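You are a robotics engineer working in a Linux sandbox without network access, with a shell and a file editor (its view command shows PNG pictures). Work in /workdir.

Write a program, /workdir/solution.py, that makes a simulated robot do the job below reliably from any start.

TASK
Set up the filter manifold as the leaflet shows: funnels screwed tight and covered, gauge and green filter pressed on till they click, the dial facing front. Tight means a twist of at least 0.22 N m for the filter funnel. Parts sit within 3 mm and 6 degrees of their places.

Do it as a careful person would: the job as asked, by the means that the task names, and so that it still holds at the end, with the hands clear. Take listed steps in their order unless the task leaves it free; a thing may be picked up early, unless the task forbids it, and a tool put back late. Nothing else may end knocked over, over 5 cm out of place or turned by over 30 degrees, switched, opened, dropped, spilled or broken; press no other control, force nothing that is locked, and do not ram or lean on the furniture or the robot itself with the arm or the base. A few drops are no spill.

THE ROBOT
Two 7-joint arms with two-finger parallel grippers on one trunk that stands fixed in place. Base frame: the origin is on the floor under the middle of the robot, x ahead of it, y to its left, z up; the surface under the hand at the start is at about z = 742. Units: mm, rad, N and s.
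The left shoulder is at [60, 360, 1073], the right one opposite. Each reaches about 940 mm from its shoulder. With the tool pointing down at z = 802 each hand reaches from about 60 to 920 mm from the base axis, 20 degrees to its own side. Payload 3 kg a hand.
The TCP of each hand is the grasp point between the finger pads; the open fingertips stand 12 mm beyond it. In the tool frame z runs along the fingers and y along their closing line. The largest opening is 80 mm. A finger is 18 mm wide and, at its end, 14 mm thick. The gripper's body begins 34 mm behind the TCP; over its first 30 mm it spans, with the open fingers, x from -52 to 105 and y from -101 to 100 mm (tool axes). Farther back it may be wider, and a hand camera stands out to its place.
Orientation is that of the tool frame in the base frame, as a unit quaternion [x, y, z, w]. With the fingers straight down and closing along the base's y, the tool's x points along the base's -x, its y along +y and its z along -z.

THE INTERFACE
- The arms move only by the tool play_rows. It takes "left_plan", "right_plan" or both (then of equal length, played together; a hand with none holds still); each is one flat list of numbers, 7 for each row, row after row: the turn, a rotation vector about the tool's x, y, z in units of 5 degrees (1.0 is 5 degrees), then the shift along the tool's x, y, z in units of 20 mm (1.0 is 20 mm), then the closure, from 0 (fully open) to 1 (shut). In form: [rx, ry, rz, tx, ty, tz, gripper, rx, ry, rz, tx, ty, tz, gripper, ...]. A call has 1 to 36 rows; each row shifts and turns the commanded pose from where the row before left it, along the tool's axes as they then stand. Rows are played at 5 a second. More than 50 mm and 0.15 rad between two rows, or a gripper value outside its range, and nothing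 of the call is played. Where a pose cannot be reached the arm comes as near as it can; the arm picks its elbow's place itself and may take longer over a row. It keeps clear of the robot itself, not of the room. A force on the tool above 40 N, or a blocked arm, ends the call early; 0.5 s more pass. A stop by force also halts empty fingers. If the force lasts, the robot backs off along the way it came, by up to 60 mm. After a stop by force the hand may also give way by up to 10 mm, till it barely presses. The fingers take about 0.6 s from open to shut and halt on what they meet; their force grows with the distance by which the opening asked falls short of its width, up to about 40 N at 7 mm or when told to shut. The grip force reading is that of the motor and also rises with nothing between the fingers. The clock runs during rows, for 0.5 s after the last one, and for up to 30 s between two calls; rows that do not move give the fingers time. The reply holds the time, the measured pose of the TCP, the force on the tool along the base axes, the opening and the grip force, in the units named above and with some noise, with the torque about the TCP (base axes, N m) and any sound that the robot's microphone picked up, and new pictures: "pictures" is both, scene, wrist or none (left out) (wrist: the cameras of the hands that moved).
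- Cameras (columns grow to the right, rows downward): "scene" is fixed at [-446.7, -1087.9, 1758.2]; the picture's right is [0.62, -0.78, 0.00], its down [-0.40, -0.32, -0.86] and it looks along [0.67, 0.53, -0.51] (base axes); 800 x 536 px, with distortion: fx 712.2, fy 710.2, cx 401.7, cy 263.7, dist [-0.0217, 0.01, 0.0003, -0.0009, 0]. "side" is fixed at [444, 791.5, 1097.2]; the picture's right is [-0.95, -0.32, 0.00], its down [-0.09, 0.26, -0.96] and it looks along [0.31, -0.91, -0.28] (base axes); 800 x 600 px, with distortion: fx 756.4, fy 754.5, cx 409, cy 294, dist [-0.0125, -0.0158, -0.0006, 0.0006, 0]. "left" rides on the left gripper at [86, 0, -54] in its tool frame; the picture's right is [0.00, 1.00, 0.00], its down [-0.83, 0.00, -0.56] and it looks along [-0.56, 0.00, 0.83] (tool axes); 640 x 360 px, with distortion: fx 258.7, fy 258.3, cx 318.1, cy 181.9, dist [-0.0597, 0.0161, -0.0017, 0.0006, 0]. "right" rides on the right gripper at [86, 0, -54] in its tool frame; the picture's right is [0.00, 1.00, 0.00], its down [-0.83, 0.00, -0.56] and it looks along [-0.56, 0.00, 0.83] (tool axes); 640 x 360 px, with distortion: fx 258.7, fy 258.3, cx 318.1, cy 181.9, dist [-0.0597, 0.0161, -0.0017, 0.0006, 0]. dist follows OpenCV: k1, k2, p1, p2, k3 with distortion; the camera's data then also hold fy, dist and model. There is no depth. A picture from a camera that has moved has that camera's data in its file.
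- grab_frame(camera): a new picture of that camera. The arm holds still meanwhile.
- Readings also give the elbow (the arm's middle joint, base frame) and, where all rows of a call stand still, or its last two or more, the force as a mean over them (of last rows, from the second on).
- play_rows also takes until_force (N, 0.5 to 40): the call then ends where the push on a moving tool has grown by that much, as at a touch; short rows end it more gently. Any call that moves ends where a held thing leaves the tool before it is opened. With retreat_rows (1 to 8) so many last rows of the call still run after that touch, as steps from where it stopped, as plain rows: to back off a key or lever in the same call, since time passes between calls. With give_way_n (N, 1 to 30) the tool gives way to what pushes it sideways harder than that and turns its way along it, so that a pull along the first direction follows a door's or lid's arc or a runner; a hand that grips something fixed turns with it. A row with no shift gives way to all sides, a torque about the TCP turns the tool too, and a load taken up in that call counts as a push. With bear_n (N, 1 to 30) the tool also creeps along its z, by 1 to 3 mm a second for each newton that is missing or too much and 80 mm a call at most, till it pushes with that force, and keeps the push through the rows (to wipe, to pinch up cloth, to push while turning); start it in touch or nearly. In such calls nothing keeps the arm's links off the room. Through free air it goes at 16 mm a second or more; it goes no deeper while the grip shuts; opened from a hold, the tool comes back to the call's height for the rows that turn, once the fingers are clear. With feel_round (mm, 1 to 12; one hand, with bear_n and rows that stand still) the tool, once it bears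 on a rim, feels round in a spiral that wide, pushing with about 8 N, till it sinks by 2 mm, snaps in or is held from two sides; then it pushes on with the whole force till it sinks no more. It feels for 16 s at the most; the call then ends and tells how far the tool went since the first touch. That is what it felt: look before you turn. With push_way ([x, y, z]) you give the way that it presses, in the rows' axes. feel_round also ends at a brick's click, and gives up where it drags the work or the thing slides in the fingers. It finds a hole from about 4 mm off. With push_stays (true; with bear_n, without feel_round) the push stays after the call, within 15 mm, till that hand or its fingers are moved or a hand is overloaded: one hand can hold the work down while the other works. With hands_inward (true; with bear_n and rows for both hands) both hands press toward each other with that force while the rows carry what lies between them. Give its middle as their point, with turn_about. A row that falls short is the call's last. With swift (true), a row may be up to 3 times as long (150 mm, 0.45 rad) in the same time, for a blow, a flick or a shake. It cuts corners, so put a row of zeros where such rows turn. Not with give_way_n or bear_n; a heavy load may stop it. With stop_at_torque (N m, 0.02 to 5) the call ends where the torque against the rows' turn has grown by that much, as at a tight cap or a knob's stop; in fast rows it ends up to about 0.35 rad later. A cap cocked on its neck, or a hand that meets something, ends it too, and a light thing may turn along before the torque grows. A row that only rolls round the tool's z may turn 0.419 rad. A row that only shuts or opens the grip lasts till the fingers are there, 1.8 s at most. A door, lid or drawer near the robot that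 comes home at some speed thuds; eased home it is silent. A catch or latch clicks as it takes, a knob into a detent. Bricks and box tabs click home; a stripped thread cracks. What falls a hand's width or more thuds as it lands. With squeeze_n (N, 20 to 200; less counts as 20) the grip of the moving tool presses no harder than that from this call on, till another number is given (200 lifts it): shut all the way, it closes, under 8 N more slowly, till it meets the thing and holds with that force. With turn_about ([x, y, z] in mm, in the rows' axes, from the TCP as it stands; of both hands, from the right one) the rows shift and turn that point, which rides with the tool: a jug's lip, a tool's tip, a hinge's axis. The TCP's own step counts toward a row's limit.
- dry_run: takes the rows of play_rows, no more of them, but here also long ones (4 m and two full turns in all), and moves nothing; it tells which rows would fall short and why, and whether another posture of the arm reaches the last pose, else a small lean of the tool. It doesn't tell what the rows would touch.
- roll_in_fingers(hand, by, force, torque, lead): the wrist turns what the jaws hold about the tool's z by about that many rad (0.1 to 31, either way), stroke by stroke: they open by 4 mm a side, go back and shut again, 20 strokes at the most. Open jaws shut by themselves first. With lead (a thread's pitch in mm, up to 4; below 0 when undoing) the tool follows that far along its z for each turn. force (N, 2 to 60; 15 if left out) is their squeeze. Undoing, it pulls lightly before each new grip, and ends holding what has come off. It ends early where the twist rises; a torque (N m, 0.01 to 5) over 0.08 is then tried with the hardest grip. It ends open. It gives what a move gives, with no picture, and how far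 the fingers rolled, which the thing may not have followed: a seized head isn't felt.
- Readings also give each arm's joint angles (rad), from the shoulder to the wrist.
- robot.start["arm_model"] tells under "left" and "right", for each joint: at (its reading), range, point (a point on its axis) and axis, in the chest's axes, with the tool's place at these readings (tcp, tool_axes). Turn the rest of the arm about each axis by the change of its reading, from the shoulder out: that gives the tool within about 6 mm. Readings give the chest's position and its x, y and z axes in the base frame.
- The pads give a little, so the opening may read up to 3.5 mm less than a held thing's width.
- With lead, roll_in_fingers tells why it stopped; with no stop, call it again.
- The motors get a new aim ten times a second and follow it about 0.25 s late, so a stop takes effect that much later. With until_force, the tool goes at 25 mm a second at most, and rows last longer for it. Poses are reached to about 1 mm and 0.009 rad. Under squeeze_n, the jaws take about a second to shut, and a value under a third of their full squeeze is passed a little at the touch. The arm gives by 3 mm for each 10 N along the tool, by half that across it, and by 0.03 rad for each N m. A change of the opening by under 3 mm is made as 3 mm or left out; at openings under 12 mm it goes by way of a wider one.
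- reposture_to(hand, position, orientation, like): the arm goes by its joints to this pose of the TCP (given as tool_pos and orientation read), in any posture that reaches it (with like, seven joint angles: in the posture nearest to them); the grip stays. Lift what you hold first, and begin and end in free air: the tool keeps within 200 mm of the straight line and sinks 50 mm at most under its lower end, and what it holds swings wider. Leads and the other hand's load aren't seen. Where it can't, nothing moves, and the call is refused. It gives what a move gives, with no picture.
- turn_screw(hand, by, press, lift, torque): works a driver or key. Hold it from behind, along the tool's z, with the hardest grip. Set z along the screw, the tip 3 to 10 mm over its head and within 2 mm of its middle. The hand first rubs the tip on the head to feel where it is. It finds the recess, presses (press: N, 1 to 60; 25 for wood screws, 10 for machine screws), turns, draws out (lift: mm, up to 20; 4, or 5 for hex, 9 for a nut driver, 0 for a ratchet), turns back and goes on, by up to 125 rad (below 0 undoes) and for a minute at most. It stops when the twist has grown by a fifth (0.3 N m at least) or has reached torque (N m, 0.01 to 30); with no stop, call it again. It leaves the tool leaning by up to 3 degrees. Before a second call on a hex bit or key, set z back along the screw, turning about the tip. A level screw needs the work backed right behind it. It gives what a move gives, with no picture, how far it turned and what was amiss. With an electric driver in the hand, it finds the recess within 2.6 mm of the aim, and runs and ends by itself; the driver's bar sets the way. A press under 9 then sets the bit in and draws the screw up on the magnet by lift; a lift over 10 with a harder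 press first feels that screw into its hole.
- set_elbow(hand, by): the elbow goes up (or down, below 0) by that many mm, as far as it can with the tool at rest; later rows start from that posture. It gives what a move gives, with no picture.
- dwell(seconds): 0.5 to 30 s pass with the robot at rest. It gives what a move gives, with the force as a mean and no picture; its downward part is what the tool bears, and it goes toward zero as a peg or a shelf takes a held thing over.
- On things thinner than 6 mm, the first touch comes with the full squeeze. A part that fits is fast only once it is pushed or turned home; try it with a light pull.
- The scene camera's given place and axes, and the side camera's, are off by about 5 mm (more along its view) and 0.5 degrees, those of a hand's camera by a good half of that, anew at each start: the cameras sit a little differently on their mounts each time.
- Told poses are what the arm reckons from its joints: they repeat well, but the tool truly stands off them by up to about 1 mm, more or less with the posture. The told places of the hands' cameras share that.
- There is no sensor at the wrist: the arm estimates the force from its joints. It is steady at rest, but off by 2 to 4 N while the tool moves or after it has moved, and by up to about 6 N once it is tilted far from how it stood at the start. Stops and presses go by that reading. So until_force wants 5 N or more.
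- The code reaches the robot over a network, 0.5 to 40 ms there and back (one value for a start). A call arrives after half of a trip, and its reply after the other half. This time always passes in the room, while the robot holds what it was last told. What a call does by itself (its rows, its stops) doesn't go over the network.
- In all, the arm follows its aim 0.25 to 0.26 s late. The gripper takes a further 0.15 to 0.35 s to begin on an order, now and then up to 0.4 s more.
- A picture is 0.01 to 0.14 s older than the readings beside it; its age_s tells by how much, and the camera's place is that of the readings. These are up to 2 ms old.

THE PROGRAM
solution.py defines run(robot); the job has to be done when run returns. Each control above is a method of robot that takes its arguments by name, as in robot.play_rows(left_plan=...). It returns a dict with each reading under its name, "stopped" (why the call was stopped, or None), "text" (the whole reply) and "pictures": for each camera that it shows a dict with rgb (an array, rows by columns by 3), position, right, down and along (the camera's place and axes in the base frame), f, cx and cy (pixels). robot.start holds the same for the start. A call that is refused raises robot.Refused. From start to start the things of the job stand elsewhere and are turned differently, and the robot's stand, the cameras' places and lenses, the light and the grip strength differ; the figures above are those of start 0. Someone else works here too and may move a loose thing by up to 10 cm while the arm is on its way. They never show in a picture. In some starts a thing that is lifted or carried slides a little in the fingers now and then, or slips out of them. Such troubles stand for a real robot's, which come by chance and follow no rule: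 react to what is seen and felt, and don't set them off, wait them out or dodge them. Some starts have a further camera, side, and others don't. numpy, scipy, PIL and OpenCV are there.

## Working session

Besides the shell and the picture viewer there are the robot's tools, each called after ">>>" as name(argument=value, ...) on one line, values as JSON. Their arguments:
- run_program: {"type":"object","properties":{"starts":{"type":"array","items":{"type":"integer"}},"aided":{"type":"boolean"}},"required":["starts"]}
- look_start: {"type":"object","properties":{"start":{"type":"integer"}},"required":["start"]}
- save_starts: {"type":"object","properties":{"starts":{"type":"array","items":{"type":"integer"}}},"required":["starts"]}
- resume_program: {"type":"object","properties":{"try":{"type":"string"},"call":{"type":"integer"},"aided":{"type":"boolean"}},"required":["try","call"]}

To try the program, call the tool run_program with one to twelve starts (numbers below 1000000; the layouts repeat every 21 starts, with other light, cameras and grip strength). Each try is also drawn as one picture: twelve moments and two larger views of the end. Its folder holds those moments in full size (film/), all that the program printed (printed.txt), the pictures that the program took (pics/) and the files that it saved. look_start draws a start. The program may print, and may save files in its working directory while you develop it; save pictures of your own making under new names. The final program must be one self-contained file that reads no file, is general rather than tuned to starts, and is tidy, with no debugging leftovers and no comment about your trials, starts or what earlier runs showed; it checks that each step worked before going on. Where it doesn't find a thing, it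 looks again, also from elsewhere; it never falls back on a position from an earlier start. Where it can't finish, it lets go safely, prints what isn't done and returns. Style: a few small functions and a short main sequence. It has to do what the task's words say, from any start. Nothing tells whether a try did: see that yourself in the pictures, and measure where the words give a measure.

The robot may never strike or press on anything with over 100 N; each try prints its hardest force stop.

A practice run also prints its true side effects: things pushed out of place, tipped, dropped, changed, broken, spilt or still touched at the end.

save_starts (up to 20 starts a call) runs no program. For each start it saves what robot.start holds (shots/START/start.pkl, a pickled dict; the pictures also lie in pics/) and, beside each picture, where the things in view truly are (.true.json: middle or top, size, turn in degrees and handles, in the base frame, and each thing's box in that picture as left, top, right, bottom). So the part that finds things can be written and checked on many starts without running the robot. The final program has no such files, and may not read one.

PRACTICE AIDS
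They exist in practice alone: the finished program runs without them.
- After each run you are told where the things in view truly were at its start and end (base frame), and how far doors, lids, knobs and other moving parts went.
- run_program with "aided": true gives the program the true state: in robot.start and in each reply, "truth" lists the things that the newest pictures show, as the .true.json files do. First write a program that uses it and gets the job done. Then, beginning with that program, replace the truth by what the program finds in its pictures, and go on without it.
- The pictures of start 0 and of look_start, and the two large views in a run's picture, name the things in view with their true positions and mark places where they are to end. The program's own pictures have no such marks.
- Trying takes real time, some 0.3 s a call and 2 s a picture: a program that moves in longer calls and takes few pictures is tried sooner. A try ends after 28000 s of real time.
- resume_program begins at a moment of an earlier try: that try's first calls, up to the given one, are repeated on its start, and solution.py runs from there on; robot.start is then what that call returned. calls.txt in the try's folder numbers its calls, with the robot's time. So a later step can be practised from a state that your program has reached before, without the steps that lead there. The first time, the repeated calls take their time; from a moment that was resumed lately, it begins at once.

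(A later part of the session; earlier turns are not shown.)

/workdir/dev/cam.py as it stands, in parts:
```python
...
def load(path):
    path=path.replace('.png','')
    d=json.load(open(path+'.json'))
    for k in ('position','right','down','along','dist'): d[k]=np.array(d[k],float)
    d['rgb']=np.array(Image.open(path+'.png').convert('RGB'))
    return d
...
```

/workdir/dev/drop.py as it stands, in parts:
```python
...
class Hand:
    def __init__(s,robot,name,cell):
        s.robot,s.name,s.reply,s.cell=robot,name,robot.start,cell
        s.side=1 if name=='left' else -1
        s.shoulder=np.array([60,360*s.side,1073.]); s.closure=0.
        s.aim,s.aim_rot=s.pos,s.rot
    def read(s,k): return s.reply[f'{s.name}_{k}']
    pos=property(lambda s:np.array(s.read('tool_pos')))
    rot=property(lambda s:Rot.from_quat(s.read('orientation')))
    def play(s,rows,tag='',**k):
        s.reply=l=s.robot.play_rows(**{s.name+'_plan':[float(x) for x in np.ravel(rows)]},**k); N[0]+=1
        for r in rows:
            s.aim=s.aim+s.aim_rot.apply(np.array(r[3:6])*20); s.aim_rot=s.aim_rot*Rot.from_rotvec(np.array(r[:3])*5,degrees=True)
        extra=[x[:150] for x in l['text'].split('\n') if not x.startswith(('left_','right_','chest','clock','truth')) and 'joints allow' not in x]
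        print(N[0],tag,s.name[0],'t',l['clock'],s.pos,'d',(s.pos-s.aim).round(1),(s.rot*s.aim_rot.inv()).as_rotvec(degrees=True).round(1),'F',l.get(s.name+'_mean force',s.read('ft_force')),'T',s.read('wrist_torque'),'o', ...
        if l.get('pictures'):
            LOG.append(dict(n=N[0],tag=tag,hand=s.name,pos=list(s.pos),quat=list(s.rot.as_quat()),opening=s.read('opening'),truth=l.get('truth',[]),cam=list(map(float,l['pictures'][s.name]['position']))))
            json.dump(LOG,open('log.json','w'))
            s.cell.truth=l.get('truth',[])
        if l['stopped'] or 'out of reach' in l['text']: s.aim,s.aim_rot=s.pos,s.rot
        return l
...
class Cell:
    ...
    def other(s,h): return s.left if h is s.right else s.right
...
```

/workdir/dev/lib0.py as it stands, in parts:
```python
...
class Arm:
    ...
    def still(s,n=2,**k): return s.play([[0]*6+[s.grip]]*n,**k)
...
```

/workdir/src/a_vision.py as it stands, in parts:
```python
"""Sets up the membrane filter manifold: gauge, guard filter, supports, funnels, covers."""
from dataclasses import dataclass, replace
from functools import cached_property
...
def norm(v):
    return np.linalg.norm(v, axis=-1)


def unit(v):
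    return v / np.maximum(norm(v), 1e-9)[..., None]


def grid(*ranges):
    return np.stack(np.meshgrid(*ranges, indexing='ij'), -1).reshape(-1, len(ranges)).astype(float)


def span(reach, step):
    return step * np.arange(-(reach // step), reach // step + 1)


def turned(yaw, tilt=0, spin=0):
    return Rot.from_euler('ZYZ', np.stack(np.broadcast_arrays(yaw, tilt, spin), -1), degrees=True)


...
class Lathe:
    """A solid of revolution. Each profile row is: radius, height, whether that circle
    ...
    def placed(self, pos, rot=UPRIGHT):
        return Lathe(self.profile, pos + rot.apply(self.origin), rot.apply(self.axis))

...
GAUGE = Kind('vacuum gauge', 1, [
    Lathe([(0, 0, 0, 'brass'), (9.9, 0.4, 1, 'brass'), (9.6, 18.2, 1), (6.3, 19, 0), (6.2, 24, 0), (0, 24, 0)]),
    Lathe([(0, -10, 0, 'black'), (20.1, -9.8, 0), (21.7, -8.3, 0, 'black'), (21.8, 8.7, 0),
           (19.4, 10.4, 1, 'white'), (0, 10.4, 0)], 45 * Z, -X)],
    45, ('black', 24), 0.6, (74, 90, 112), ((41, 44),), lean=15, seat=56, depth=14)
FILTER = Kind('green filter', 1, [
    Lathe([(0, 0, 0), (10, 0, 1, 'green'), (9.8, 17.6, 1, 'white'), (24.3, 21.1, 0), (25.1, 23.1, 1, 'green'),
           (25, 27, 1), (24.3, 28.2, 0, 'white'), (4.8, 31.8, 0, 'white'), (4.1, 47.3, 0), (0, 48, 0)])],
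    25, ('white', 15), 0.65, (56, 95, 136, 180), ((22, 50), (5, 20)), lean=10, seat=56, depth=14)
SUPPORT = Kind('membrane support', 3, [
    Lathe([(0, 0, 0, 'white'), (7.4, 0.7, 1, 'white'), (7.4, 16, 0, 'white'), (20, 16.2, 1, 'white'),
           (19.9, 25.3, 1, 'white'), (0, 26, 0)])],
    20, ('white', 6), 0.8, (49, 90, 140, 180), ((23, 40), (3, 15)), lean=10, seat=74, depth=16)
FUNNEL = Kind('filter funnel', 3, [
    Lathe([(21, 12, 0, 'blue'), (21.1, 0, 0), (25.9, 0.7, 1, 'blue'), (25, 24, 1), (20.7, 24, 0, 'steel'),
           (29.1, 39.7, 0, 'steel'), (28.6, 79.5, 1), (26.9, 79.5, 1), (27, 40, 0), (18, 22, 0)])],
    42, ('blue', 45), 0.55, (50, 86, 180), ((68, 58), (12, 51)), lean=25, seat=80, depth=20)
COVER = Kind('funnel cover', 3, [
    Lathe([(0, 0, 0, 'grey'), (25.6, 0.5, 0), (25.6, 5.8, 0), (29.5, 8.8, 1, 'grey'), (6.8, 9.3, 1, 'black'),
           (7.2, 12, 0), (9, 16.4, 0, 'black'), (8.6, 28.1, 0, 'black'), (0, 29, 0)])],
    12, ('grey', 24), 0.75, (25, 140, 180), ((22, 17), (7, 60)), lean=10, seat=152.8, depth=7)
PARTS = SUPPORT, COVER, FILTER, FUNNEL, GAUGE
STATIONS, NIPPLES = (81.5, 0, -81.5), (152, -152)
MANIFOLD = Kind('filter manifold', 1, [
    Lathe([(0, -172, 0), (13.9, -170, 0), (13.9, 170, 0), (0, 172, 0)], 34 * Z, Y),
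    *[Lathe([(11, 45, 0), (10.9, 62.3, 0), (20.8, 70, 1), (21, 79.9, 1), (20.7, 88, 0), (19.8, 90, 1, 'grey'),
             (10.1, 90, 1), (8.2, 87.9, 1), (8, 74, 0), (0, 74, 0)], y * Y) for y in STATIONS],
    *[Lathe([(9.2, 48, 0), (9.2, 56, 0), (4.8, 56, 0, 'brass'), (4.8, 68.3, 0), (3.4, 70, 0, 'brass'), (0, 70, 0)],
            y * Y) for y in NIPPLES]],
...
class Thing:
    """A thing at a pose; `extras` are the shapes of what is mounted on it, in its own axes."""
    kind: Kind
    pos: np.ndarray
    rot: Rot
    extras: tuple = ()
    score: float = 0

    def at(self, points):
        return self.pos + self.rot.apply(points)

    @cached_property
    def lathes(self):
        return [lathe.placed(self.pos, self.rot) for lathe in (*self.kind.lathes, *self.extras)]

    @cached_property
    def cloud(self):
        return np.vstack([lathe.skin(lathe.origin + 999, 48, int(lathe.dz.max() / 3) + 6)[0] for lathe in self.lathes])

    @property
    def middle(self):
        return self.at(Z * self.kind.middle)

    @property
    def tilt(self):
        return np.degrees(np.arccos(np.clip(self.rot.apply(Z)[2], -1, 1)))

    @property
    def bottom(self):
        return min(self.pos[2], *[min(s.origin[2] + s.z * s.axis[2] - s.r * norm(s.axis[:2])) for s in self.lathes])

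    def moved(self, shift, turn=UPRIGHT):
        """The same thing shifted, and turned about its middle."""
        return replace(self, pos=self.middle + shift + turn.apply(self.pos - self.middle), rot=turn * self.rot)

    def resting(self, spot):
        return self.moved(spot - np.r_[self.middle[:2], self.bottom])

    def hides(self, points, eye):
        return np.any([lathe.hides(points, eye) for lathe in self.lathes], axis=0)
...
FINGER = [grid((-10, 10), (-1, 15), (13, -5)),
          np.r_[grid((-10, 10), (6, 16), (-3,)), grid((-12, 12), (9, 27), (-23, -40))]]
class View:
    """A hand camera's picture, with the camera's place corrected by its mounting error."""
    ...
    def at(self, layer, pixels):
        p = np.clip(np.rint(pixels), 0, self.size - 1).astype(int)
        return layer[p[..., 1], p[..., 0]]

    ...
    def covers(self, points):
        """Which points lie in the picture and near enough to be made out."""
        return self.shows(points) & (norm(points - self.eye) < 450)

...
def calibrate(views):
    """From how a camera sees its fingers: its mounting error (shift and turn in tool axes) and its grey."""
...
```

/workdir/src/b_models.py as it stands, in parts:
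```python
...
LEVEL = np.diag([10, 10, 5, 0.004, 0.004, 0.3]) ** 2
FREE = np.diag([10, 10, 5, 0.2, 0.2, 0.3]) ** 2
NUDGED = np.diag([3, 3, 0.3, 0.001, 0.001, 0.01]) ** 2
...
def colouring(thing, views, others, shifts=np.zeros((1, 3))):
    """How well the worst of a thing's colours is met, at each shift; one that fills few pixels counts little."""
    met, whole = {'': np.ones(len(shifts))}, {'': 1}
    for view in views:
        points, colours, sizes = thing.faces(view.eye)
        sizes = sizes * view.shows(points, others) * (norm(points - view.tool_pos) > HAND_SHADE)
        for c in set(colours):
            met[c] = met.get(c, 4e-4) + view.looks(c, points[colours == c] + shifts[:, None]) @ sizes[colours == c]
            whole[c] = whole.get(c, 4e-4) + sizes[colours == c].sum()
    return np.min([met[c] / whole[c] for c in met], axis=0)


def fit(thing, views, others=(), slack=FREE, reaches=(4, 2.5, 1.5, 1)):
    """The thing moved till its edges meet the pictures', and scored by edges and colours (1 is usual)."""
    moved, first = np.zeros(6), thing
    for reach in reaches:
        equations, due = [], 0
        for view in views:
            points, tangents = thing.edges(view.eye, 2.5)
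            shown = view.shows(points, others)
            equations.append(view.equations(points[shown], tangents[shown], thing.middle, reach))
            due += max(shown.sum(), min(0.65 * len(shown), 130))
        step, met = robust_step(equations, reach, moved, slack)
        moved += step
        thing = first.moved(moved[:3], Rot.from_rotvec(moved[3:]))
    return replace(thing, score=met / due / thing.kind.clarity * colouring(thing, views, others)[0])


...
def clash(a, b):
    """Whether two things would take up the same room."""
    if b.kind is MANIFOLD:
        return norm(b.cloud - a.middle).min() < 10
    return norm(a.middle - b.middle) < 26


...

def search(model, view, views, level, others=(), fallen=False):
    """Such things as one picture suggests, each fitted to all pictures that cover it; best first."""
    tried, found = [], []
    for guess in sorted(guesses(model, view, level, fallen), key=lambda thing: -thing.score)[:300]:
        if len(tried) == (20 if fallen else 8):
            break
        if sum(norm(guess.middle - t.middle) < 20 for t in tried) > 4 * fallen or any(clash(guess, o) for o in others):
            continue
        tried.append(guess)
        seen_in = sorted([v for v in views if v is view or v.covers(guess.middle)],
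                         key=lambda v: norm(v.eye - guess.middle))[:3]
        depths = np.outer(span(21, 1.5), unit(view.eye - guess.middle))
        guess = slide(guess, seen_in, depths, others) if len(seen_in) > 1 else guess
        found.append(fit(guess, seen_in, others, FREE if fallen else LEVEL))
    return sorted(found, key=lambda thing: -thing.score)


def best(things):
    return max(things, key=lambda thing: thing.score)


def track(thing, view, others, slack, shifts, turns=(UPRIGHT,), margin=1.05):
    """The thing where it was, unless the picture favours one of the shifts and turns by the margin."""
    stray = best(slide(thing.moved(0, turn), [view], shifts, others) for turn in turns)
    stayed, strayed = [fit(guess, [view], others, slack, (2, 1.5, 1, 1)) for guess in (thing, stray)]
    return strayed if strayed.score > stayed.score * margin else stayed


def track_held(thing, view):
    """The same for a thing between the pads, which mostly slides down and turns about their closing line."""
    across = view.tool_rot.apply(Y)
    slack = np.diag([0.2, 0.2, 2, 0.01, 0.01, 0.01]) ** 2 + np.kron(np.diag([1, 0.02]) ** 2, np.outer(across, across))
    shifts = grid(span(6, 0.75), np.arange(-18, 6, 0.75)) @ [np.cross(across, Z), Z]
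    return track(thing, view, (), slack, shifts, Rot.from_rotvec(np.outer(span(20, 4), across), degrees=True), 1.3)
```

View /tmp/m.png

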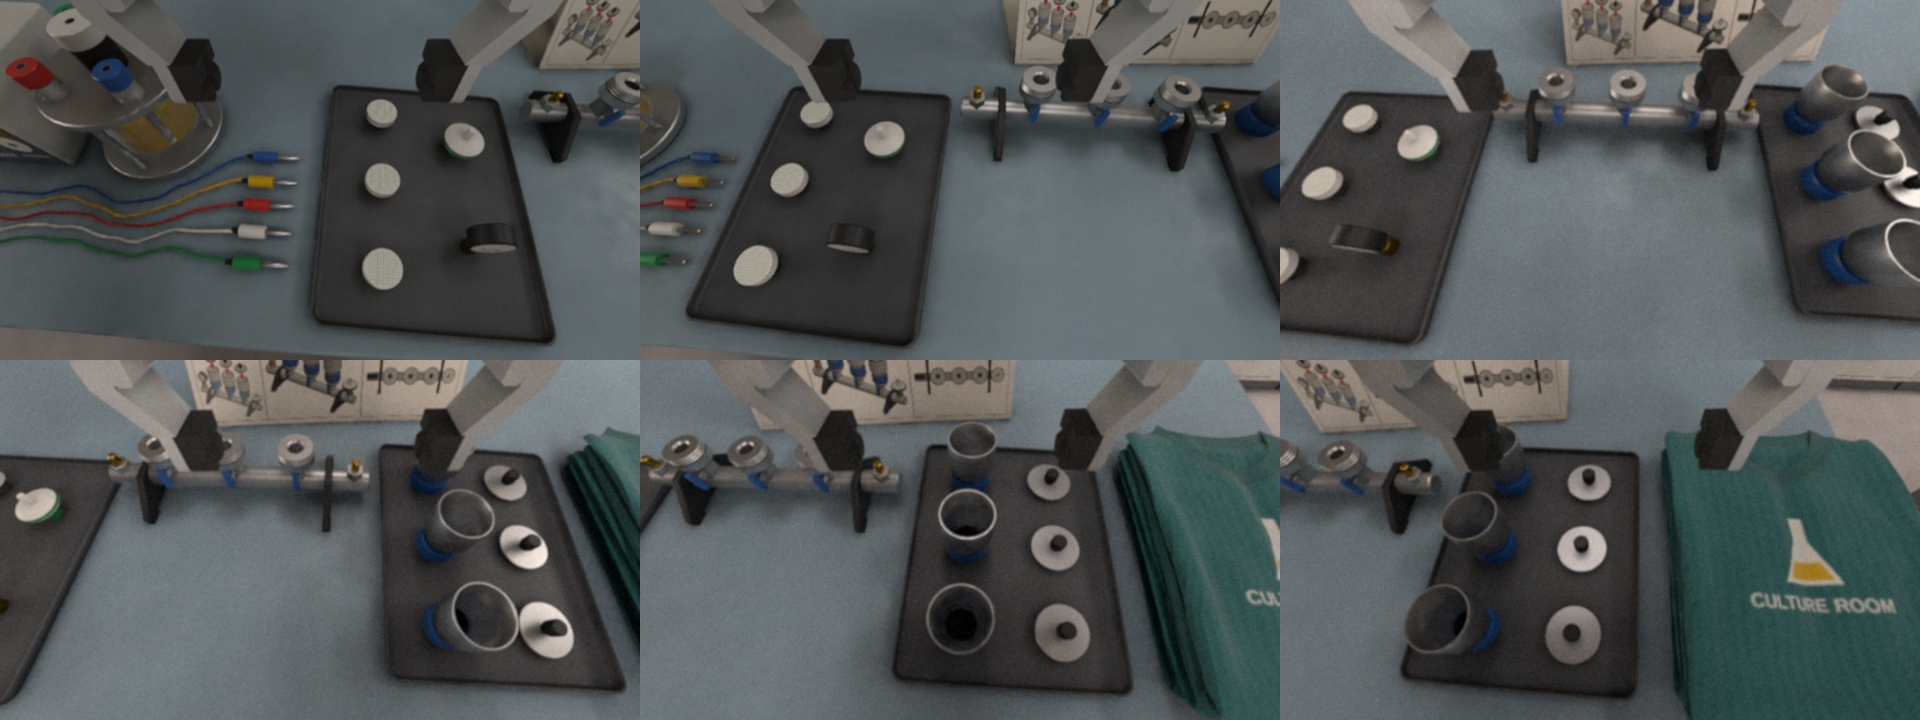

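```bash
cd /workdir && cat > src/c_hands.py <<'E'


# ---------------------------------------------------------------- hands

class Setback(Exception):
    """A step did not work out; the message says what is amiss."""


# In tool axes: where the pads bear, and points on the hand's body, its camera and the wrist.
PAD = 4 * Z
BODY = np.vstack([grid(span(22, 11), np.linspace(-101, 101, 21), [-34]), grid((-22, 22), span(100, 20), [-70]),
                  grid((-52, -40), span(18, 9), (-43, -81)), grid([96], span(13, 13), [-46]),
                  grid((45, 60, 75, 110), span(13, 13), [-63]),
                  *[turned(np.arange(0, 360, 20)).apply([60, 0, z]) for z in (-100, -150, -200, -250)]])


def fingers(opening):
    finger = np.vstack([*FINGER, grid([0], (-1, 7, 15), [13])]) + Y * opening / 2
    return np.r_[finger, finger * [1, -1, 1]] - PAD


def spread(points, rots):
    """The points as each of the rotations turns them."""
    return points @ np.swapaxes(rots.as_matrix(), -1, -2)


def facing(heading, lean):
    """The tool's orientation with the fingers down, their tips leaning out toward the heading."""
    return turned(heading, 180 - lean)


def wrapped(degrees):
    return (degrees + 180) % 360 - 180


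class Hand:
    """One arm; its position is that of the pads, and `load` is what it holds, in its own axes."""

    def __init__(self, robot, name, side):
        self.robot, self.name, self.side, self.reply = robot, name, side, robot.start
        self.shoulder = np.array([60, 360 * side, 1073])
        self.closure, self.load, self.clicked, self.camera = 0, None, False, None

    def read(self, what):
        return np.array(self.reply[f'{self.name}_{what}'], float)

    rot = property(lambda self: Rot.from_quat(self.read('orientation')))
    pos = property(lambda self: self.read('tool_pos') + self.rot.apply(PAD))
    held = property(lambda self: self.load.carried(self.pos, self.rot))

    def hold(self, thing):
        self.load = thing.carried(-self.rot.inv().apply(self.pos), self.rot.inv())

    def shot(self):
        return self.reply['pictures'][self.name], self.read('tool_pos'), self.rot, self.read('opening')

    def stretch(self, pos, rot):
        """How far the wrist is from the shoulder."""
        along = rot.apply(Z)
        way = pos - 211 * along - self.shoulder
        return norm(way - 88 * unit(way - along * (way * along).sum(-1, keepdims=True)))

    def bearing(self, pos):
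        return np.degrees(np.arctan2(pos[..., 1] - self.shoulder[1], pos[..., 0] - self.shoulder[0]))

    def twist(self, pos, rot):
        """How far the hand is turned about the vertical from the middle of the wrist's range."""
        x, y = rot.as_quat().T[:2]
        return wrapped(2 * np.degrees(np.arctan2(-x, y)) - self.bearing(pos) + 45 * self.side)

    def between(self, start, end, step, turn):
        """Poses from start to end, at most so many mm and degrees apart, turning within the wrist's range."""
        swing = self.twist(*end) + self.bearing(end[0]) - self.twist(*start) - self.bearing(start[0])
        rest = ((turned(swing) * start[1]).inv() * end[1]).as_rotvec()
        count = max(norm(end[0] - start[0]) / step, np.hypot(swing, 1.1 * np.degrees(norm(rest))) / turn)
        share = np.linspace(0, 1, int(count) + 2)
        return (start[0] + np.outer(share, end[0] - start[0]),
                turned(share * swing) * start[1] * Rot.from_rotvec(np.outer(share, rest)))

    def play(self, rows, **options):
        self.reply = self.robot.play_rows(**{f'{self.name}_plan': np.ravel(rows).tolist()}, **options)
        self.clicked |= bool(re.search('heard.*(snap|click)', self.reply['text']))
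        if self.load and (self.read('opening') < 3 or 'left the tool' in self.reply['text']):
            lost, self.load = self.load, None
            raise Setback(f'the {lost.kind.name} slipped out of the fingers')

    def move(self, *poses, step=35, turn=7, pictures='none', **options):
        """Moves through the poses, and tells whether something stopped it on the way."""
        path = [(self.pos, self.rot)]
        for pose in poses:
            points, rots = self.between(path[-1], pose, step, turn)
            path += [(points[i], rots[i]) for i in range(1, len(points))]
        rows = [np.r_[(a.inv() * b).as_rotvec(degrees=True) / 5, (a.inv().apply(q - b.apply(PAD) - p) + PAD) / 20,
                      self.closure] for (p, a), (q, b) in zip(path, path[1:] + path[-1:])]
        while rows:
            self.play(rows[:36], pictures='none' if rows[36:] else pictures, **options)
            rows = [] if self.reply['stopped'] else rows[36:]
        return bool(self.reply['stopped'])

    def go(self, *poses, **options):
        """Moves through free air, and checks that the hand arrives."""
        pos, rot = poses[-1]
        if self.move(*poses, **options) or norm(self.pos - pos) > 6 or (self.rot * rot.inv()).magnitude() > 0.07:
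            raise Setback(f'the {self.name} hand did not get to {pos.round()}')

    def look(self, *poses, **options):
        self.go(*poses, pictures='wrist', **options)
        return View(*self.shot(), *self.camera)

    def jaws(self, opening):
        self.closure = max(0, 1 - opening / 80)
        self.play([[0] * 6 + [self.closure]] * 2)

    def release(self, room=12):
        self.load = None
        self.jaws(self.read('opening') + room)
E
cat > src/d_bench.py <<'E'


# ---------------------------------------------------------------- the bench

STEPS = [(GAUGE, NIPPLES[0]), (FILTER, NIPPLES[1])] + [(k, y) for k in (SUPPORT, FUNNEL, COVER) for y in STATIONS]
SURE = 0.6
# In the manifold's axes: tops of its feet and levers, and the slope behind it where the leaflet leans.
FITTINGS = np.vstack([[(x, y, min(56, 72 - abs(x))) for x in span(62, 2) for y in (-123, -120, -117, 117, 120, 123)],
                      grid(np.arange(-32, -10, 2), np.add.outer(STATIONS, span(4, 2)).ravel(), [70]),
                      [(90 + z / 2, y, z) for y in span(220, 2) for z in range(0, 240, 3)]])
SOCKET = grid(span(10, 2), span(10, 2), [21])
TRAY_RIM, CLUTTER = 15, 62
# What it costs a plan to bring the hand within so many mm of something.
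CROWDING = {0: 200, 2: 30, 4: 6, 6: 3, 14: 1}


def cells(points):
    """Row and column of each point in a map of the bench with cells of 2 mm."""
    index = np.clip(np.rint((points[..., :2] - [300, -900]) / 2), 0, [399, 799]).astype(np.int32)
    return index[..., 0], index[..., 1]


def around(points, margin):
    """Which cells of the map lie within the margin of the area that the points span."""
    outside = np.ones((400, 800), np.uint8)
    cv2.fillConvexPoly(outside, cv2.convexHull(np.stack(cells(np.array(points))[::-1], -1)), 0)
    return cv2.distanceTransform(outside, cv2.DIST_L2, 5) < margin / 2


class Bench:
    """What is known of the things on the bench."""

    def __init__(self):
        self.manifold = None
        self.loose = []         # parts that lie about
        self.laid_out = []      # the parts as they were first found
        self.done = []          # steps that are done
        self.doubted = []       # finds that a close look did not bear out

    table = property(lambda self: self.manifold.pos[2] if self.manifold else 742)
    things = property(lambda self: [self.manifold, *self.loose])
    to_do = property(lambda self: [step for step in STEPS if step not in self.done])

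    def seat(self, kind, y):
        return Thing(kind, self.manifold.at([0, y, kind.seat]), self.manifold.rot)

    def stock(self, kind):
        return [part for part in self.loose if part.kind is kind]

    def missing(self, kind):
        return len(self.stock(kind)) < sum(k is kind for k, _ in self.to_do)

    def note(self, done):
        self.done = done
        self.manifold = replace(self.manifold, extras=[
            lathe.placed(np.array([0, y, kind.seat])) for kind, y in done for lathe in kind.lathes])

    def find_manifold(self, views):
        found = fit(self.manifold, nearest(views, self.manifold), self.loose, LEVEL) if self.manifold else Thing(MANIFOLD)
        for view in sorted(views, key=lambda v: abs(v.eye[1] - np.mean([w.eye[1] for w in views]))):
            if found.score < 0.75:
                found = best([found, *search(found, view, views, self.table)])
        if found.score > 0.5:
            self.manifold = found.settled()
        return found.score > 0.5

    def review(self, views):
        """Forgets the parts that are no longer where they were, mounted ones included."""
        loose = [fit(part, nearest(views, part), [t for t in self.things if t is not part]) for part in self.loose]
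        self.loose = [part.settled() for part in loose if part.score > SURE]
        for kind, y in self.done:
            if kind is COVER or kind is SUPPORT and (FUNNEL, y) not in self.done:
                seat = self.seat(kind, y)
                found = fit(seat, nearest(views, seat), (), LEVEL)
                if found.score < 0.35 or norm(found.middle - seat.middle) > 6:
                    self.note([step for step in self.done if step != (kind, y)])

    def find(self, kind, fresh, views, height, fallen):
        """Adds the likeliest things of this kind in the fresh pictures, as long as some are missing."""
        found = [thing for view in fresh if self.missing(kind)
                 for thing in search(Thing(kind), view, views, self.table + height, self.things, fallen)]
        for thing in found:
            thing.score *= 0.8 ** sum(d.kind is kind and clash(thing, d) for d in self.doubted)
        for thing in sorted(found, key=lambda thing: -thing.score):
            if (self.missing(kind) and thing.score > SURE and thing.bottom > self.table - 7
                    and not any(clash(thing, other) for other in self.things)):
                self.loose.append(thing.settled())

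    def refind(self, part, view):
        """The loose part as a close picture shows it."""
        self.loose.remove(part)
        found = track(part, view, self.things, FREE, grid(span(12, 1.2), span(12, 1.2), span(3, 3)))
        if found.score < 0.5 or any(clash(found, other) for other in self.loose):
            self.doubted.append(part)
            raise Setback(f'the {part.kind.name} is not where it was')
        self.loose.append(found.settled())
        return self.loose[-1]

    def refind_manifold(self, view, held):
        found = track(self.manifold, view, [held, *self.loose], NUDGED, grid(span(8, 1), span(8, 1), [0]))
        if found.score < 0.35:
            raise Setback('the manifold is not where it was')
        self.manifold = found.settled()

    def relief(self):
        """For each margin, a map of the heights that the hand has to stay above."""
        places = np.array([thing.pos for thing in (self.manifold, *self.laid_out)])
        floor = np.where(around(np.r_[places, places * Y], 105), 0, CLUTTER)
        for side in (1, -1):
            tray = places[side * (places[:, 1] - places[0, 1]) > 0]
            floor = np.maximum(floor, TRAY_RIM * around(tray, 65)) if len(tray) else floor
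        points = np.vstack([self.manifold.at(FITTINGS), *[thing.cloud for thing in self.things],
                            *[SOCKET + [*p.pos[:2], self.table] for p in self.laid_out if p.kind not in (FUNNEL, COVER)]])
        tops = np.zeros(floor.shape, np.float32)
        np.maximum.at(tops, cells(points), points[:, 2])
        return {margin: np.maximum(self.table + floor, margin + cv2.dilate(
            tops, cv2.getStructuringElement(cv2.MORPH_ELLIPSE, (margin + 1,) * 2))) for margin in CROWDING}


# ---------------------------------------------------------------- planning

@dataclass
class Plan:
    """How to take a part (`hold`: the tool's orientation in the part's axes) and how to put it down again,
    on its seat or, as a step on the way, at a spot on the bench."""
    cost: float
    hand: Hand
    part: Thing
    hold: Rot
    end: Rot
    spot: np.ndarray


def grasp(part, hold):
    """The hand's pose for holding a part, with the fingertips just clear of what it lies on."""
    height, width = part.grip
    pos, rot = part.at(Z * height), part.rot * hold
    lowest = pos[2] + spread(fingers(width + 24), rot)[..., 2].min(-1)
    return pos + np.multiply.outer(np.maximum(part.bottom + 1 - lowest, 0), Z), rot


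class Planner:
    """Chooses hands, grips and routes for the bench as it is; `failed` holds poses that did not work out."""

    def __init__(self, bench, hands, failed):
        self.bench, self.hands, self.failed, self.relief = bench, hands, failed, bench.relief()

    def crowding(self, pos, rots, opening):
        tips = pos[..., None, :] + spread(fingers(min(opening, 80)), rots)
        tips[..., 2] = np.maximum(tips[..., 2], self.bench.table + TRAY_RIM + 1)
        points = np.concatenate([tips, pos[..., None, :] + spread(BODY - PAD, rots)], -2)
        where = cells(points)
        return sum(cost * (points[..., 2] < self.relief[margin][where]).any(-1) for margin, cost in CROWDING.items())

    def strain(self, hand, pos, rots):
        stretch, twist = hand.stretch(pos, rots), hand.twist(pos, rots)
        cost = 0.5 * np.maximum(stretch - 680, 0) + 20 * np.maximum(stretch - 702, 0)
        cost += 0.02 * abs(twist - 45 * hand.side + hand.bearing(pos) / 2) + 5 * np.maximum(abs(twist) - 145, 0)
        for who, where, rot in self.failed:
            cost += 15 * (who is hand) * (norm(pos - where) < 30) * np.exp(-((rots * rot.inv()).magnitude() / 0.5) ** 2)
        return cost

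    @cached_property
    def spot(self):
        """A bare place in front of the manifold that both hands reach."""
        spots = self.bench.manifold.at(grid((-185, -210, -160), span(120, 15), [0]))
        ground = self.relief[14][cells(spots[:, None] + grid(span(32, 8), span(48, 8), [0]))]
        wanted = np.clip(self.bench.manifold.pos + [-185, 30, 0], [0, -130, 0], [np.inf, 0, np.inf])
        return spots[np.argmin(norm(spots - wanted) + 200 * (ground - self.bench.table).mean(1))]

    def plans(self, part, seat, spot):
        """Each hand's best way to take the part to its seat or, given a spot, to stand it up there."""
        kind, (height, width) = part.kind, part.grip
        holds = grid(range(0, 360, 90 if kind is GAUGE else 5), range(-180, 180, 5))
        axes = (part.rot * facing(*holds.T)).as_matrix()
        holds = holds[(axes[:, 2, 2] < -0.55) & (abs(axes[:, 2, 1]) < abs(axes[:, 2, 1]).min() + 0.3)]
        pos, rots = grasp(part, facing(*holds.T))
        taking = self.crowding(pos, rots, width + 24) + 40 * abs(rots.apply(Y)[:, 2])
        taking += 0.3 * (pos[:, 2] - part.at(Z * height)[2]) ** 2
        ends = grid(range(0, 360, 5), span(55, 5))
        end_pos, end_rots = (seat.pos if spot is None else spot) + Z * max(height, 20), seat.rot * facing(*ends.T)
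        giving = self.crowding(end_pos, end_rots, width + 12) + 0.3 * abs(ends[:, 1] - kind.lean)
        askew = abs(holds[:, 1:] - ends[:, 1]) + 0.15 * (kind is GAUGE) * abs(wrapped(holds[:, :1] - ends[:, 0]))
        for hand in self.hands:
            costs = np.add.outer(taking + self.strain(hand, pos, rots), giving + self.strain(hand, end_pos, end_rots))
            costs += askew * (1000 if spot is None else 0.8)
            i, j = np.unravel_index(costs.argmin(), costs.shape)
            yield Plan(costs[i, j], hand, part, facing(*holds[i]), end_rots[j], spot)

    def plan(self, parts, seat):
        """The best next move that brings one of the parts nearer to the seat."""
        onward = min(plan.cost for plan in self.plans(seat.resting(self.spot), seat, None))
        plans = [plan for part in parts for spot in (None, self.spot) for plan in self.plans(part, seat, spot)]
        plans = [plan for plan in plans if plan.cost < CROWDING[0]]
        if not plans:
            raise Setback(f'no {seat.kind.name} can be taken')
        return min(plans, key=lambda plan: plan.cost + (0 if plan.spot is None else onward + 6))

    def stroke(self, hand, pos, rot):
        """The two ends of the longest free clockwise turn of the hand about the vertical, a quarter at most."""
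        swings = span(150, 5)
        rots = turned(swings) * rot
        free = swings[self.crowding(pos, rots, 66) + self.strain(hand, pos, rots) < CROWDING[2]]
        run = max(np.split(free, np.flatnonzero(np.diff(free) > 5) + 1), key=len)
        if len(run) < 4:
            raise Setback('there is no room to turn the funnel')
        run = run[max(0, (len(run) - 19) // 2):][:19]
        return turned(run[-1]) * rot, turned(run[0]) * rot

    def route(self, hand, pos, rot):
        """Poses that lead up, over all that is in the way, and down to this pose."""
        points, rots = hand.between((hand.pos, hand.rot), (pos, rot), 8, 4)
        swept = spread(np.vstack([fingers(80), BODY - PAD, hand.load.cloud[::11] if hand.load else PAD]), rots)
        ground = np.maximum(self.relief[14], self.relief[0] + 14)[cells(points[:, None] + swept)]
        height = max(pos[2], hand.pos[2], (ground - swept[..., 2]).max() + 3)
        return (np.r_[hand.pos[:2], height], hand.rot), (np.r_[pos[:2], height], rot), (pos, rot)
E
cat > src/e_job.py <<'E'


# ---------------------------------------------------------------- the job

THREAD_PITCH, THREAD_TURN, TIGHT = 3, 720, 0.55
PROBES = [0 * X, *turned(np.array([0, 180, 90, 270])).apply(2 * X), *turned(np.arange(0, 360, 60)).apply(3.8 * X)]


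def insert(hand, seat, rot):
    """Lowers the held part onto its seat, feeling for the opening if it meets the rim."""
    home = seat.pos - rot.apply(hand.load.pos)
    for probe in PROBES:
        hand.go((home + probe + Z * (seat.kind.depth + 4), rot), step=6)
        for _ in range(2):
            hand.move((home + probe - 4 * Z, rot), step=1.5, until_force=6)
            if hand.pos[2] - home[2] < seat.kind.depth / 2 + 0.5:
                return
    raise Setback(f'the {seat.kind.name} does not go onto its seat')


def press(hand):
    """Pushes down in small steps, yielding sideways, till the part clicks; then takes the push off."""
    calm, aim = hand.read('ft_force'), hand.pos[2]
    while not hand.clicked and hand.read('ft_force')[2] < 33 and hand.pos[2] - aim < 36:
        hand.move((hand.pos + 0.2 * (hand.read('ft_force') - calm) * [1, 1, 0] - 3 * Z, hand.rot), step=1.6)
        aim = hand.pos[2] if hand.reply['stopped'] else aim - 3
        if hand.reply['stopped']:
            break
    hand.move((hand.pos + Z * max(0, hand.pos[2] - aim - 1), hand.rot), step=5)
    if not hand.clicked:
        raise Setback(f'the {hand.load.kind.name} did not click')


def screw(hand, first, last):
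    """Turns the funnel down stroke by stroke, till two fresh grips in a row meet the torque."""
    top, total, stops = hand.pos, 0, 0
    stroke = hand.twist(top, first) - hand.twist(top, last)

    def level(angle):
        return top - Z * THREAD_PITCH * min(angle, THREAD_TURN) / 360

    while True:
        stopped = hand.move((level(total + stroke) - 0.7 * Z, last), stop_at_torque=TIGHT,
                            turn=3 if total + stroke < THREAD_TURN - 60 else 1.5)
        total += hand.twist(top, first) - hand.twist(top, hand.rot)
        stops = stops + 1 if stopped else 0
        hand.release(8)
        if stops == 2 or total > 2 * THREAD_TURN:
            return stops == 2 and total > THREAD_TURN - 120
        hand.go((level(total), first))
        hand.jaws(0)


class Job:
    def __init__(self, robot):
        self.hands = Hand(robot, 'left', 1), Hand(robot, 'right', -1)
        self.bench, self.failed, self.trying = Bench(), [], []

    def planner(self):
        return Planner(self.bench, self.hands, self.failed)

    def overhead(self, hand, pos, rot):
        """Poses that lead to a place high above the bench."""
        return (np.r_[hand.pos[:2], max(hand.pos[2], self.bench.table + 230)], hand.rot), (pos, rot)

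    def park(self, but=None):
        for hand in self.hands:
            pos = np.array([520, 430 * hand.side, self.bench.table + 300])
            if hand is not but and norm(hand.pos - pos) > 20:
                hand.move(*self.overhead(hand, pos, facing(0, 0)), step=40)

    def sweep(self, x):
        """Pictures from a row of places above the bench; the first ones also calibrate the cameras."""
        views = []
        for hand, places in zip(self.hands, ((20, 160, 300), (-540, -400, -260, -120))):
            self.park(but=hand)
            hand.jaws(80)
            shots = []
            for y in places:
                pos = np.array([x, y, self.bench.table + 231])
                hand.move(*self.overhead(hand, pos, facing(0, -10)), step=40, pictures='wrist')
                shots.append(hand.shot())
            hand.camera = hand.camera or calibrate([View(*shot, np.zeros(6), None) for shot in shots])
            views += [View(*shot, *hand.camera) for shot in shots]
        return views

    def survey(self):
        """Finds the manifold and the parts, looking from elsewhere while some are missing."""
        bench, views = self.bench, []
        for x in (680, 740, 600):
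            fresh = self.sweep(x)
            views += fresh
            if bench.find_manifold(fresh):
                bench.review(views)
                for kind in PARTS:
                    bench.find(kind, fresh, views, 3, fallen=bool(bench.laid_out))
                for kind in PARTS if bench.laid_out else ():
                    bench.find(kind, fresh, views, kind.seat + 6, fallen=True)
                bench.laid_out = bench.laid_out or list(bench.loose)
                if not any(map(bench.missing, PARTS)):
                    return

    def approach(self, seat):
        """Brings a hand over a part, looking from two heights, till the part is seen to lie still."""
        parts = self.bench.stock(seat.kind)
        for _ in range(5):
            planner = self.planner()
            plan = planner.plan(parts, seat)
            hand, part = plan.hand, plan.part
            self.park(but=hand)
            self.trying = [(hand, *grasp(part, plan.hold))]
            hand.closure = max(0, 1 - (part.grip[1] + 24) / 80)
            for rise in (75, 28):
                pos, rot = grasp(part, plan.hold)
                route = planner.route(hand, pos + Z * rise, rot) if part is plan.part else [(pos + Z * rise, rot)]
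                part = self.bench.refind(part, hand.look(*route))
                if not part.matches(plan.part, 6, 15):
                    break
            else:
                return replace(plan, part=part)
            parts = [part]
        raise Setback(f'the {seat.kind.name} does not lie still')

    def pick(self, seat):
        plan = self.approach(seat)
        hand, part = plan.hand, plan.part
        pos, rot = grasp(part, plan.hold)
        hand.go((pos + 16 * Z, rot), (pos, rot), step=5, until_force=12)
        hand.jaws(0)
        hand.hold(part)
        hand.load = hand.load.moved(-Y * hand.load.at(Z * part.grip[0])[1])
        between = hand.load.cloud[(abs(hand.load.cloud[:, ::2]) < 9).all(1), 1]
        if abs(hand.read('opening') - 2 * between.max(initial=0)) > 5:
            hand.release()
            raise Setback(f'the fingers did not close on the {part.kind.name} as they should')
        hand.go((hand.pos + 22 * Z, hand.rot), step=6)
        self.trying = []
        return plan

    def check_load(self, hand, view):
        held = track_held(hand.held, view)
        if held.score < 0.25:
            raise Setback(f'the {held.kind.name} has shifted in the fingers')
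        hand.hold(held)

    def set_down(self, hand, spot, rot):
        """Puts the held part on the bench."""
        def home():
            hanging = hand.load.carried(0, rot)
            return hanging.resting(spot).pos - hanging.pos

        hand.go(*self.planner().route(hand, home() + 20 * Z, rot), step=30)
        for _ in range(3):
            hand.move((home() - 8 * Z, rot), step=2, until_force=6)
            if hand.pos[2] < home()[2] + 3:
                break
        self.bench.loose.append(hand.held.settled(25).resting(spot))
        hand.release(20)
        hand.go((hand.pos + 60 * Z, rot), step=15)

    def install(self, hand, kind, y, rot):
        """Brings the held part to its seat and fastens it there."""
        bench, planner = self.bench, self.planner()
        if kind is FUNNEL:
            rot, last = planner.stroke(hand, bench.seat(kind, y).pos - rot.apply(hand.load.pos), rot)

        def above(gap):
            return bench.seat(kind, y).pos - rot.apply(hand.load.pos) + Z * (kind.depth + gap), rot

        view = hand.look(*planner.route(hand, *above(38)), step=30)
        self.check_load(hand, view)
        bench.refind_manifold(view, hand.held)
        view = hand.look(above(14), step=8)
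        self.check_load(hand, view)
        if kind is not FUNNEL:
            bench.refind_manifold(view, hand.held)
        seat = bench.seat(kind, y)
        self.trying, hand.clicked = [(hand, *above(0))], False
        insert(hand, seat, rot)
        if kind is FUNNEL:
            if not screw(hand, rot, last):
                raise Stuck('the funnel does not screw tight')
        else:
            if kind in (GAUGE, FILTER):
                press(hand)
            hand.release()
        if kind in (SUPPORT, COVER):
            found = fit(seat, [hand.look((hand.pos + 60 * Z, hand.rot), step=15)])
            if found.score < 0.4 or not found.matches(seat, 4, 6):
                raise Setback(f'the {kind.name} does not sit right')
            bench.note(bench.done + [(kind, y)])
        else:
            bench.note(bench.done + [(kind, y)])
            hand.go((hand.pos + 70 * Z, hand.rot), step=15)
        self.trying = []

    def mount(self, kind, y):
        for _ in range(8):
            plan = self.pick(self.bench.seat(kind, y))
            if plan.spot is None:
                return self.install(plan.hand, kind, y, plan.end)
            self.set_down(plan.hand, plan.spot, plan.end)
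        raise Setback(f'the {kind.name} will not stand up')

    def let_go(self):
        """Empties the hands, and keeps in mind which pose did not work out."""
        self.failed, self.trying = self.failed + self.trying, []
        for hand in self.hands:
            with suppress(Setback):
                if hand.load:
                    self.set_down(hand, self.planner().spot, hand.rot)
            with suppress(Setback):
                if hand.load:
                    hand.move((np.r_[hand.pos[:2], self.bench.table], hand.rot), step=4, until_force=7)
                    hand.release()


class Stuck(Exception):
    pass


def run(robot):
    job = Job(robot)
    for _ in range(16):
        try:
            job.survey()
            steps = job.bench.to_do
            if not steps or not job.bench.stock(steps[0][0]):
                break
            for kind, y in steps:
                job.mount(kind, y)
        except (Setback, robot.Refused) as setback:
            print(f'Looking again: {setback}.')
            job.let_go()
        except Stuck as reason:
            print(reason)
            break
    job.park()
    for kind, y in job.bench.to_do:
        print(f'Not done: the {kind.name} at {y} mm from the middle of the manifold.')
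E
python3 - <<'E'
import re
p='/workdir/src/a_vision.py'; s=open(p).read()
s=s.replace("from dataclasses import dataclass, replace","import re\nfrom contextlib import suppress\nfrom dataclasses import dataclass, field, replace")
s=s.replace("""    pos: np.ndarray
    rot: Rot
    extras""","""    pos: np.ndarray = field(default_factory=lambda: np.zeros(3))
    rot: Rot = field(default_factory=Rot.identity)
    extras""")
s=s.replace("""    def moved(self, shift""",'''    @property
    def grip(self):
        return self.kind.grips[-1 if self.tilt > 120 else 0]

    def matches(self, other, distance, degrees):
        turn = (self.rot.inv() * other.rot).as_rotvec(degrees=True) * [1, 1, self.kind is GAUGE]
        return norm(self.middle - other.middle) < distance and norm(turn) < degrees

    def carried(self, pos, rot):
        """The same thing, taken as given in axes that have this pose."""
        return replace(self, pos=pos + rot.apply(self.pos), rot=rot * self.rot)

    def moved(self, shift''')
s=s.replace("""    def resting(self, spot):""",'''    def settled(self, within=8):
        """The same thing set quite upright, if it nearly is."""
        way = unit(np.cross(self.rot.apply(Z), Z))
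        return self.moved(0, Rot.from_rotvec(way * self.tilt, degrees=True)) if self.tilt < within else self

    def resting(self, spot):''')
s=s.replace("""Lathe([(0, 0, 0, 'white'), (7.4, 0.7, 1, 'white'), (7.4, 16, 0, 'white'),""","""Lathe([(0, 0, 0, 'white'), (7.4, 0.7, 1), (7.4, 16, 0, 'white'),""")
open(p,'w').write(s)
p='/workdir/src/b_models.py'; s=open(p).read()
s=s.replace("""        seen_in = sorted([v for v in views if v is view or v.covers(guess.middle)],
                         key=lambda v: norm(v.eye - guess.middle))[:3]
""","""        seen_in = nearest(views, guess)
""")
s=s.replace("""def search(""",'''def nearest(views, thing):
    """The pictures that show the thing best."""
    views = sorted(views, key=lambda view: norm(view.eye - thing.middle))
    return [view for view in views if view.covers(thing.middle)][:3] or views[:1]


def search(''')
s=s.replace("norm(b.cloud - a.middle).min() < 10","norm(b.cloud - a.middle - 4 * Z).min() < 10")
s=s.replace("grid(span(6, 0.75), np.arange(-18, 6, 0.75))","grid(span(1.5, 0.75), np.arange(-15, 2, 0.75))")
open(p,'w').write(s)
E
python3 -c "import scipy,sys,cv2,numpy;print(scipy.__version__,sys.version,cv2.__version__,numpy.__version__)"
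```

```text
1.16.1 3.13.15 (main, Aug  5 2026, 12:25:43) [GCC 15.3.0] 4.12.0 2.3.5
```

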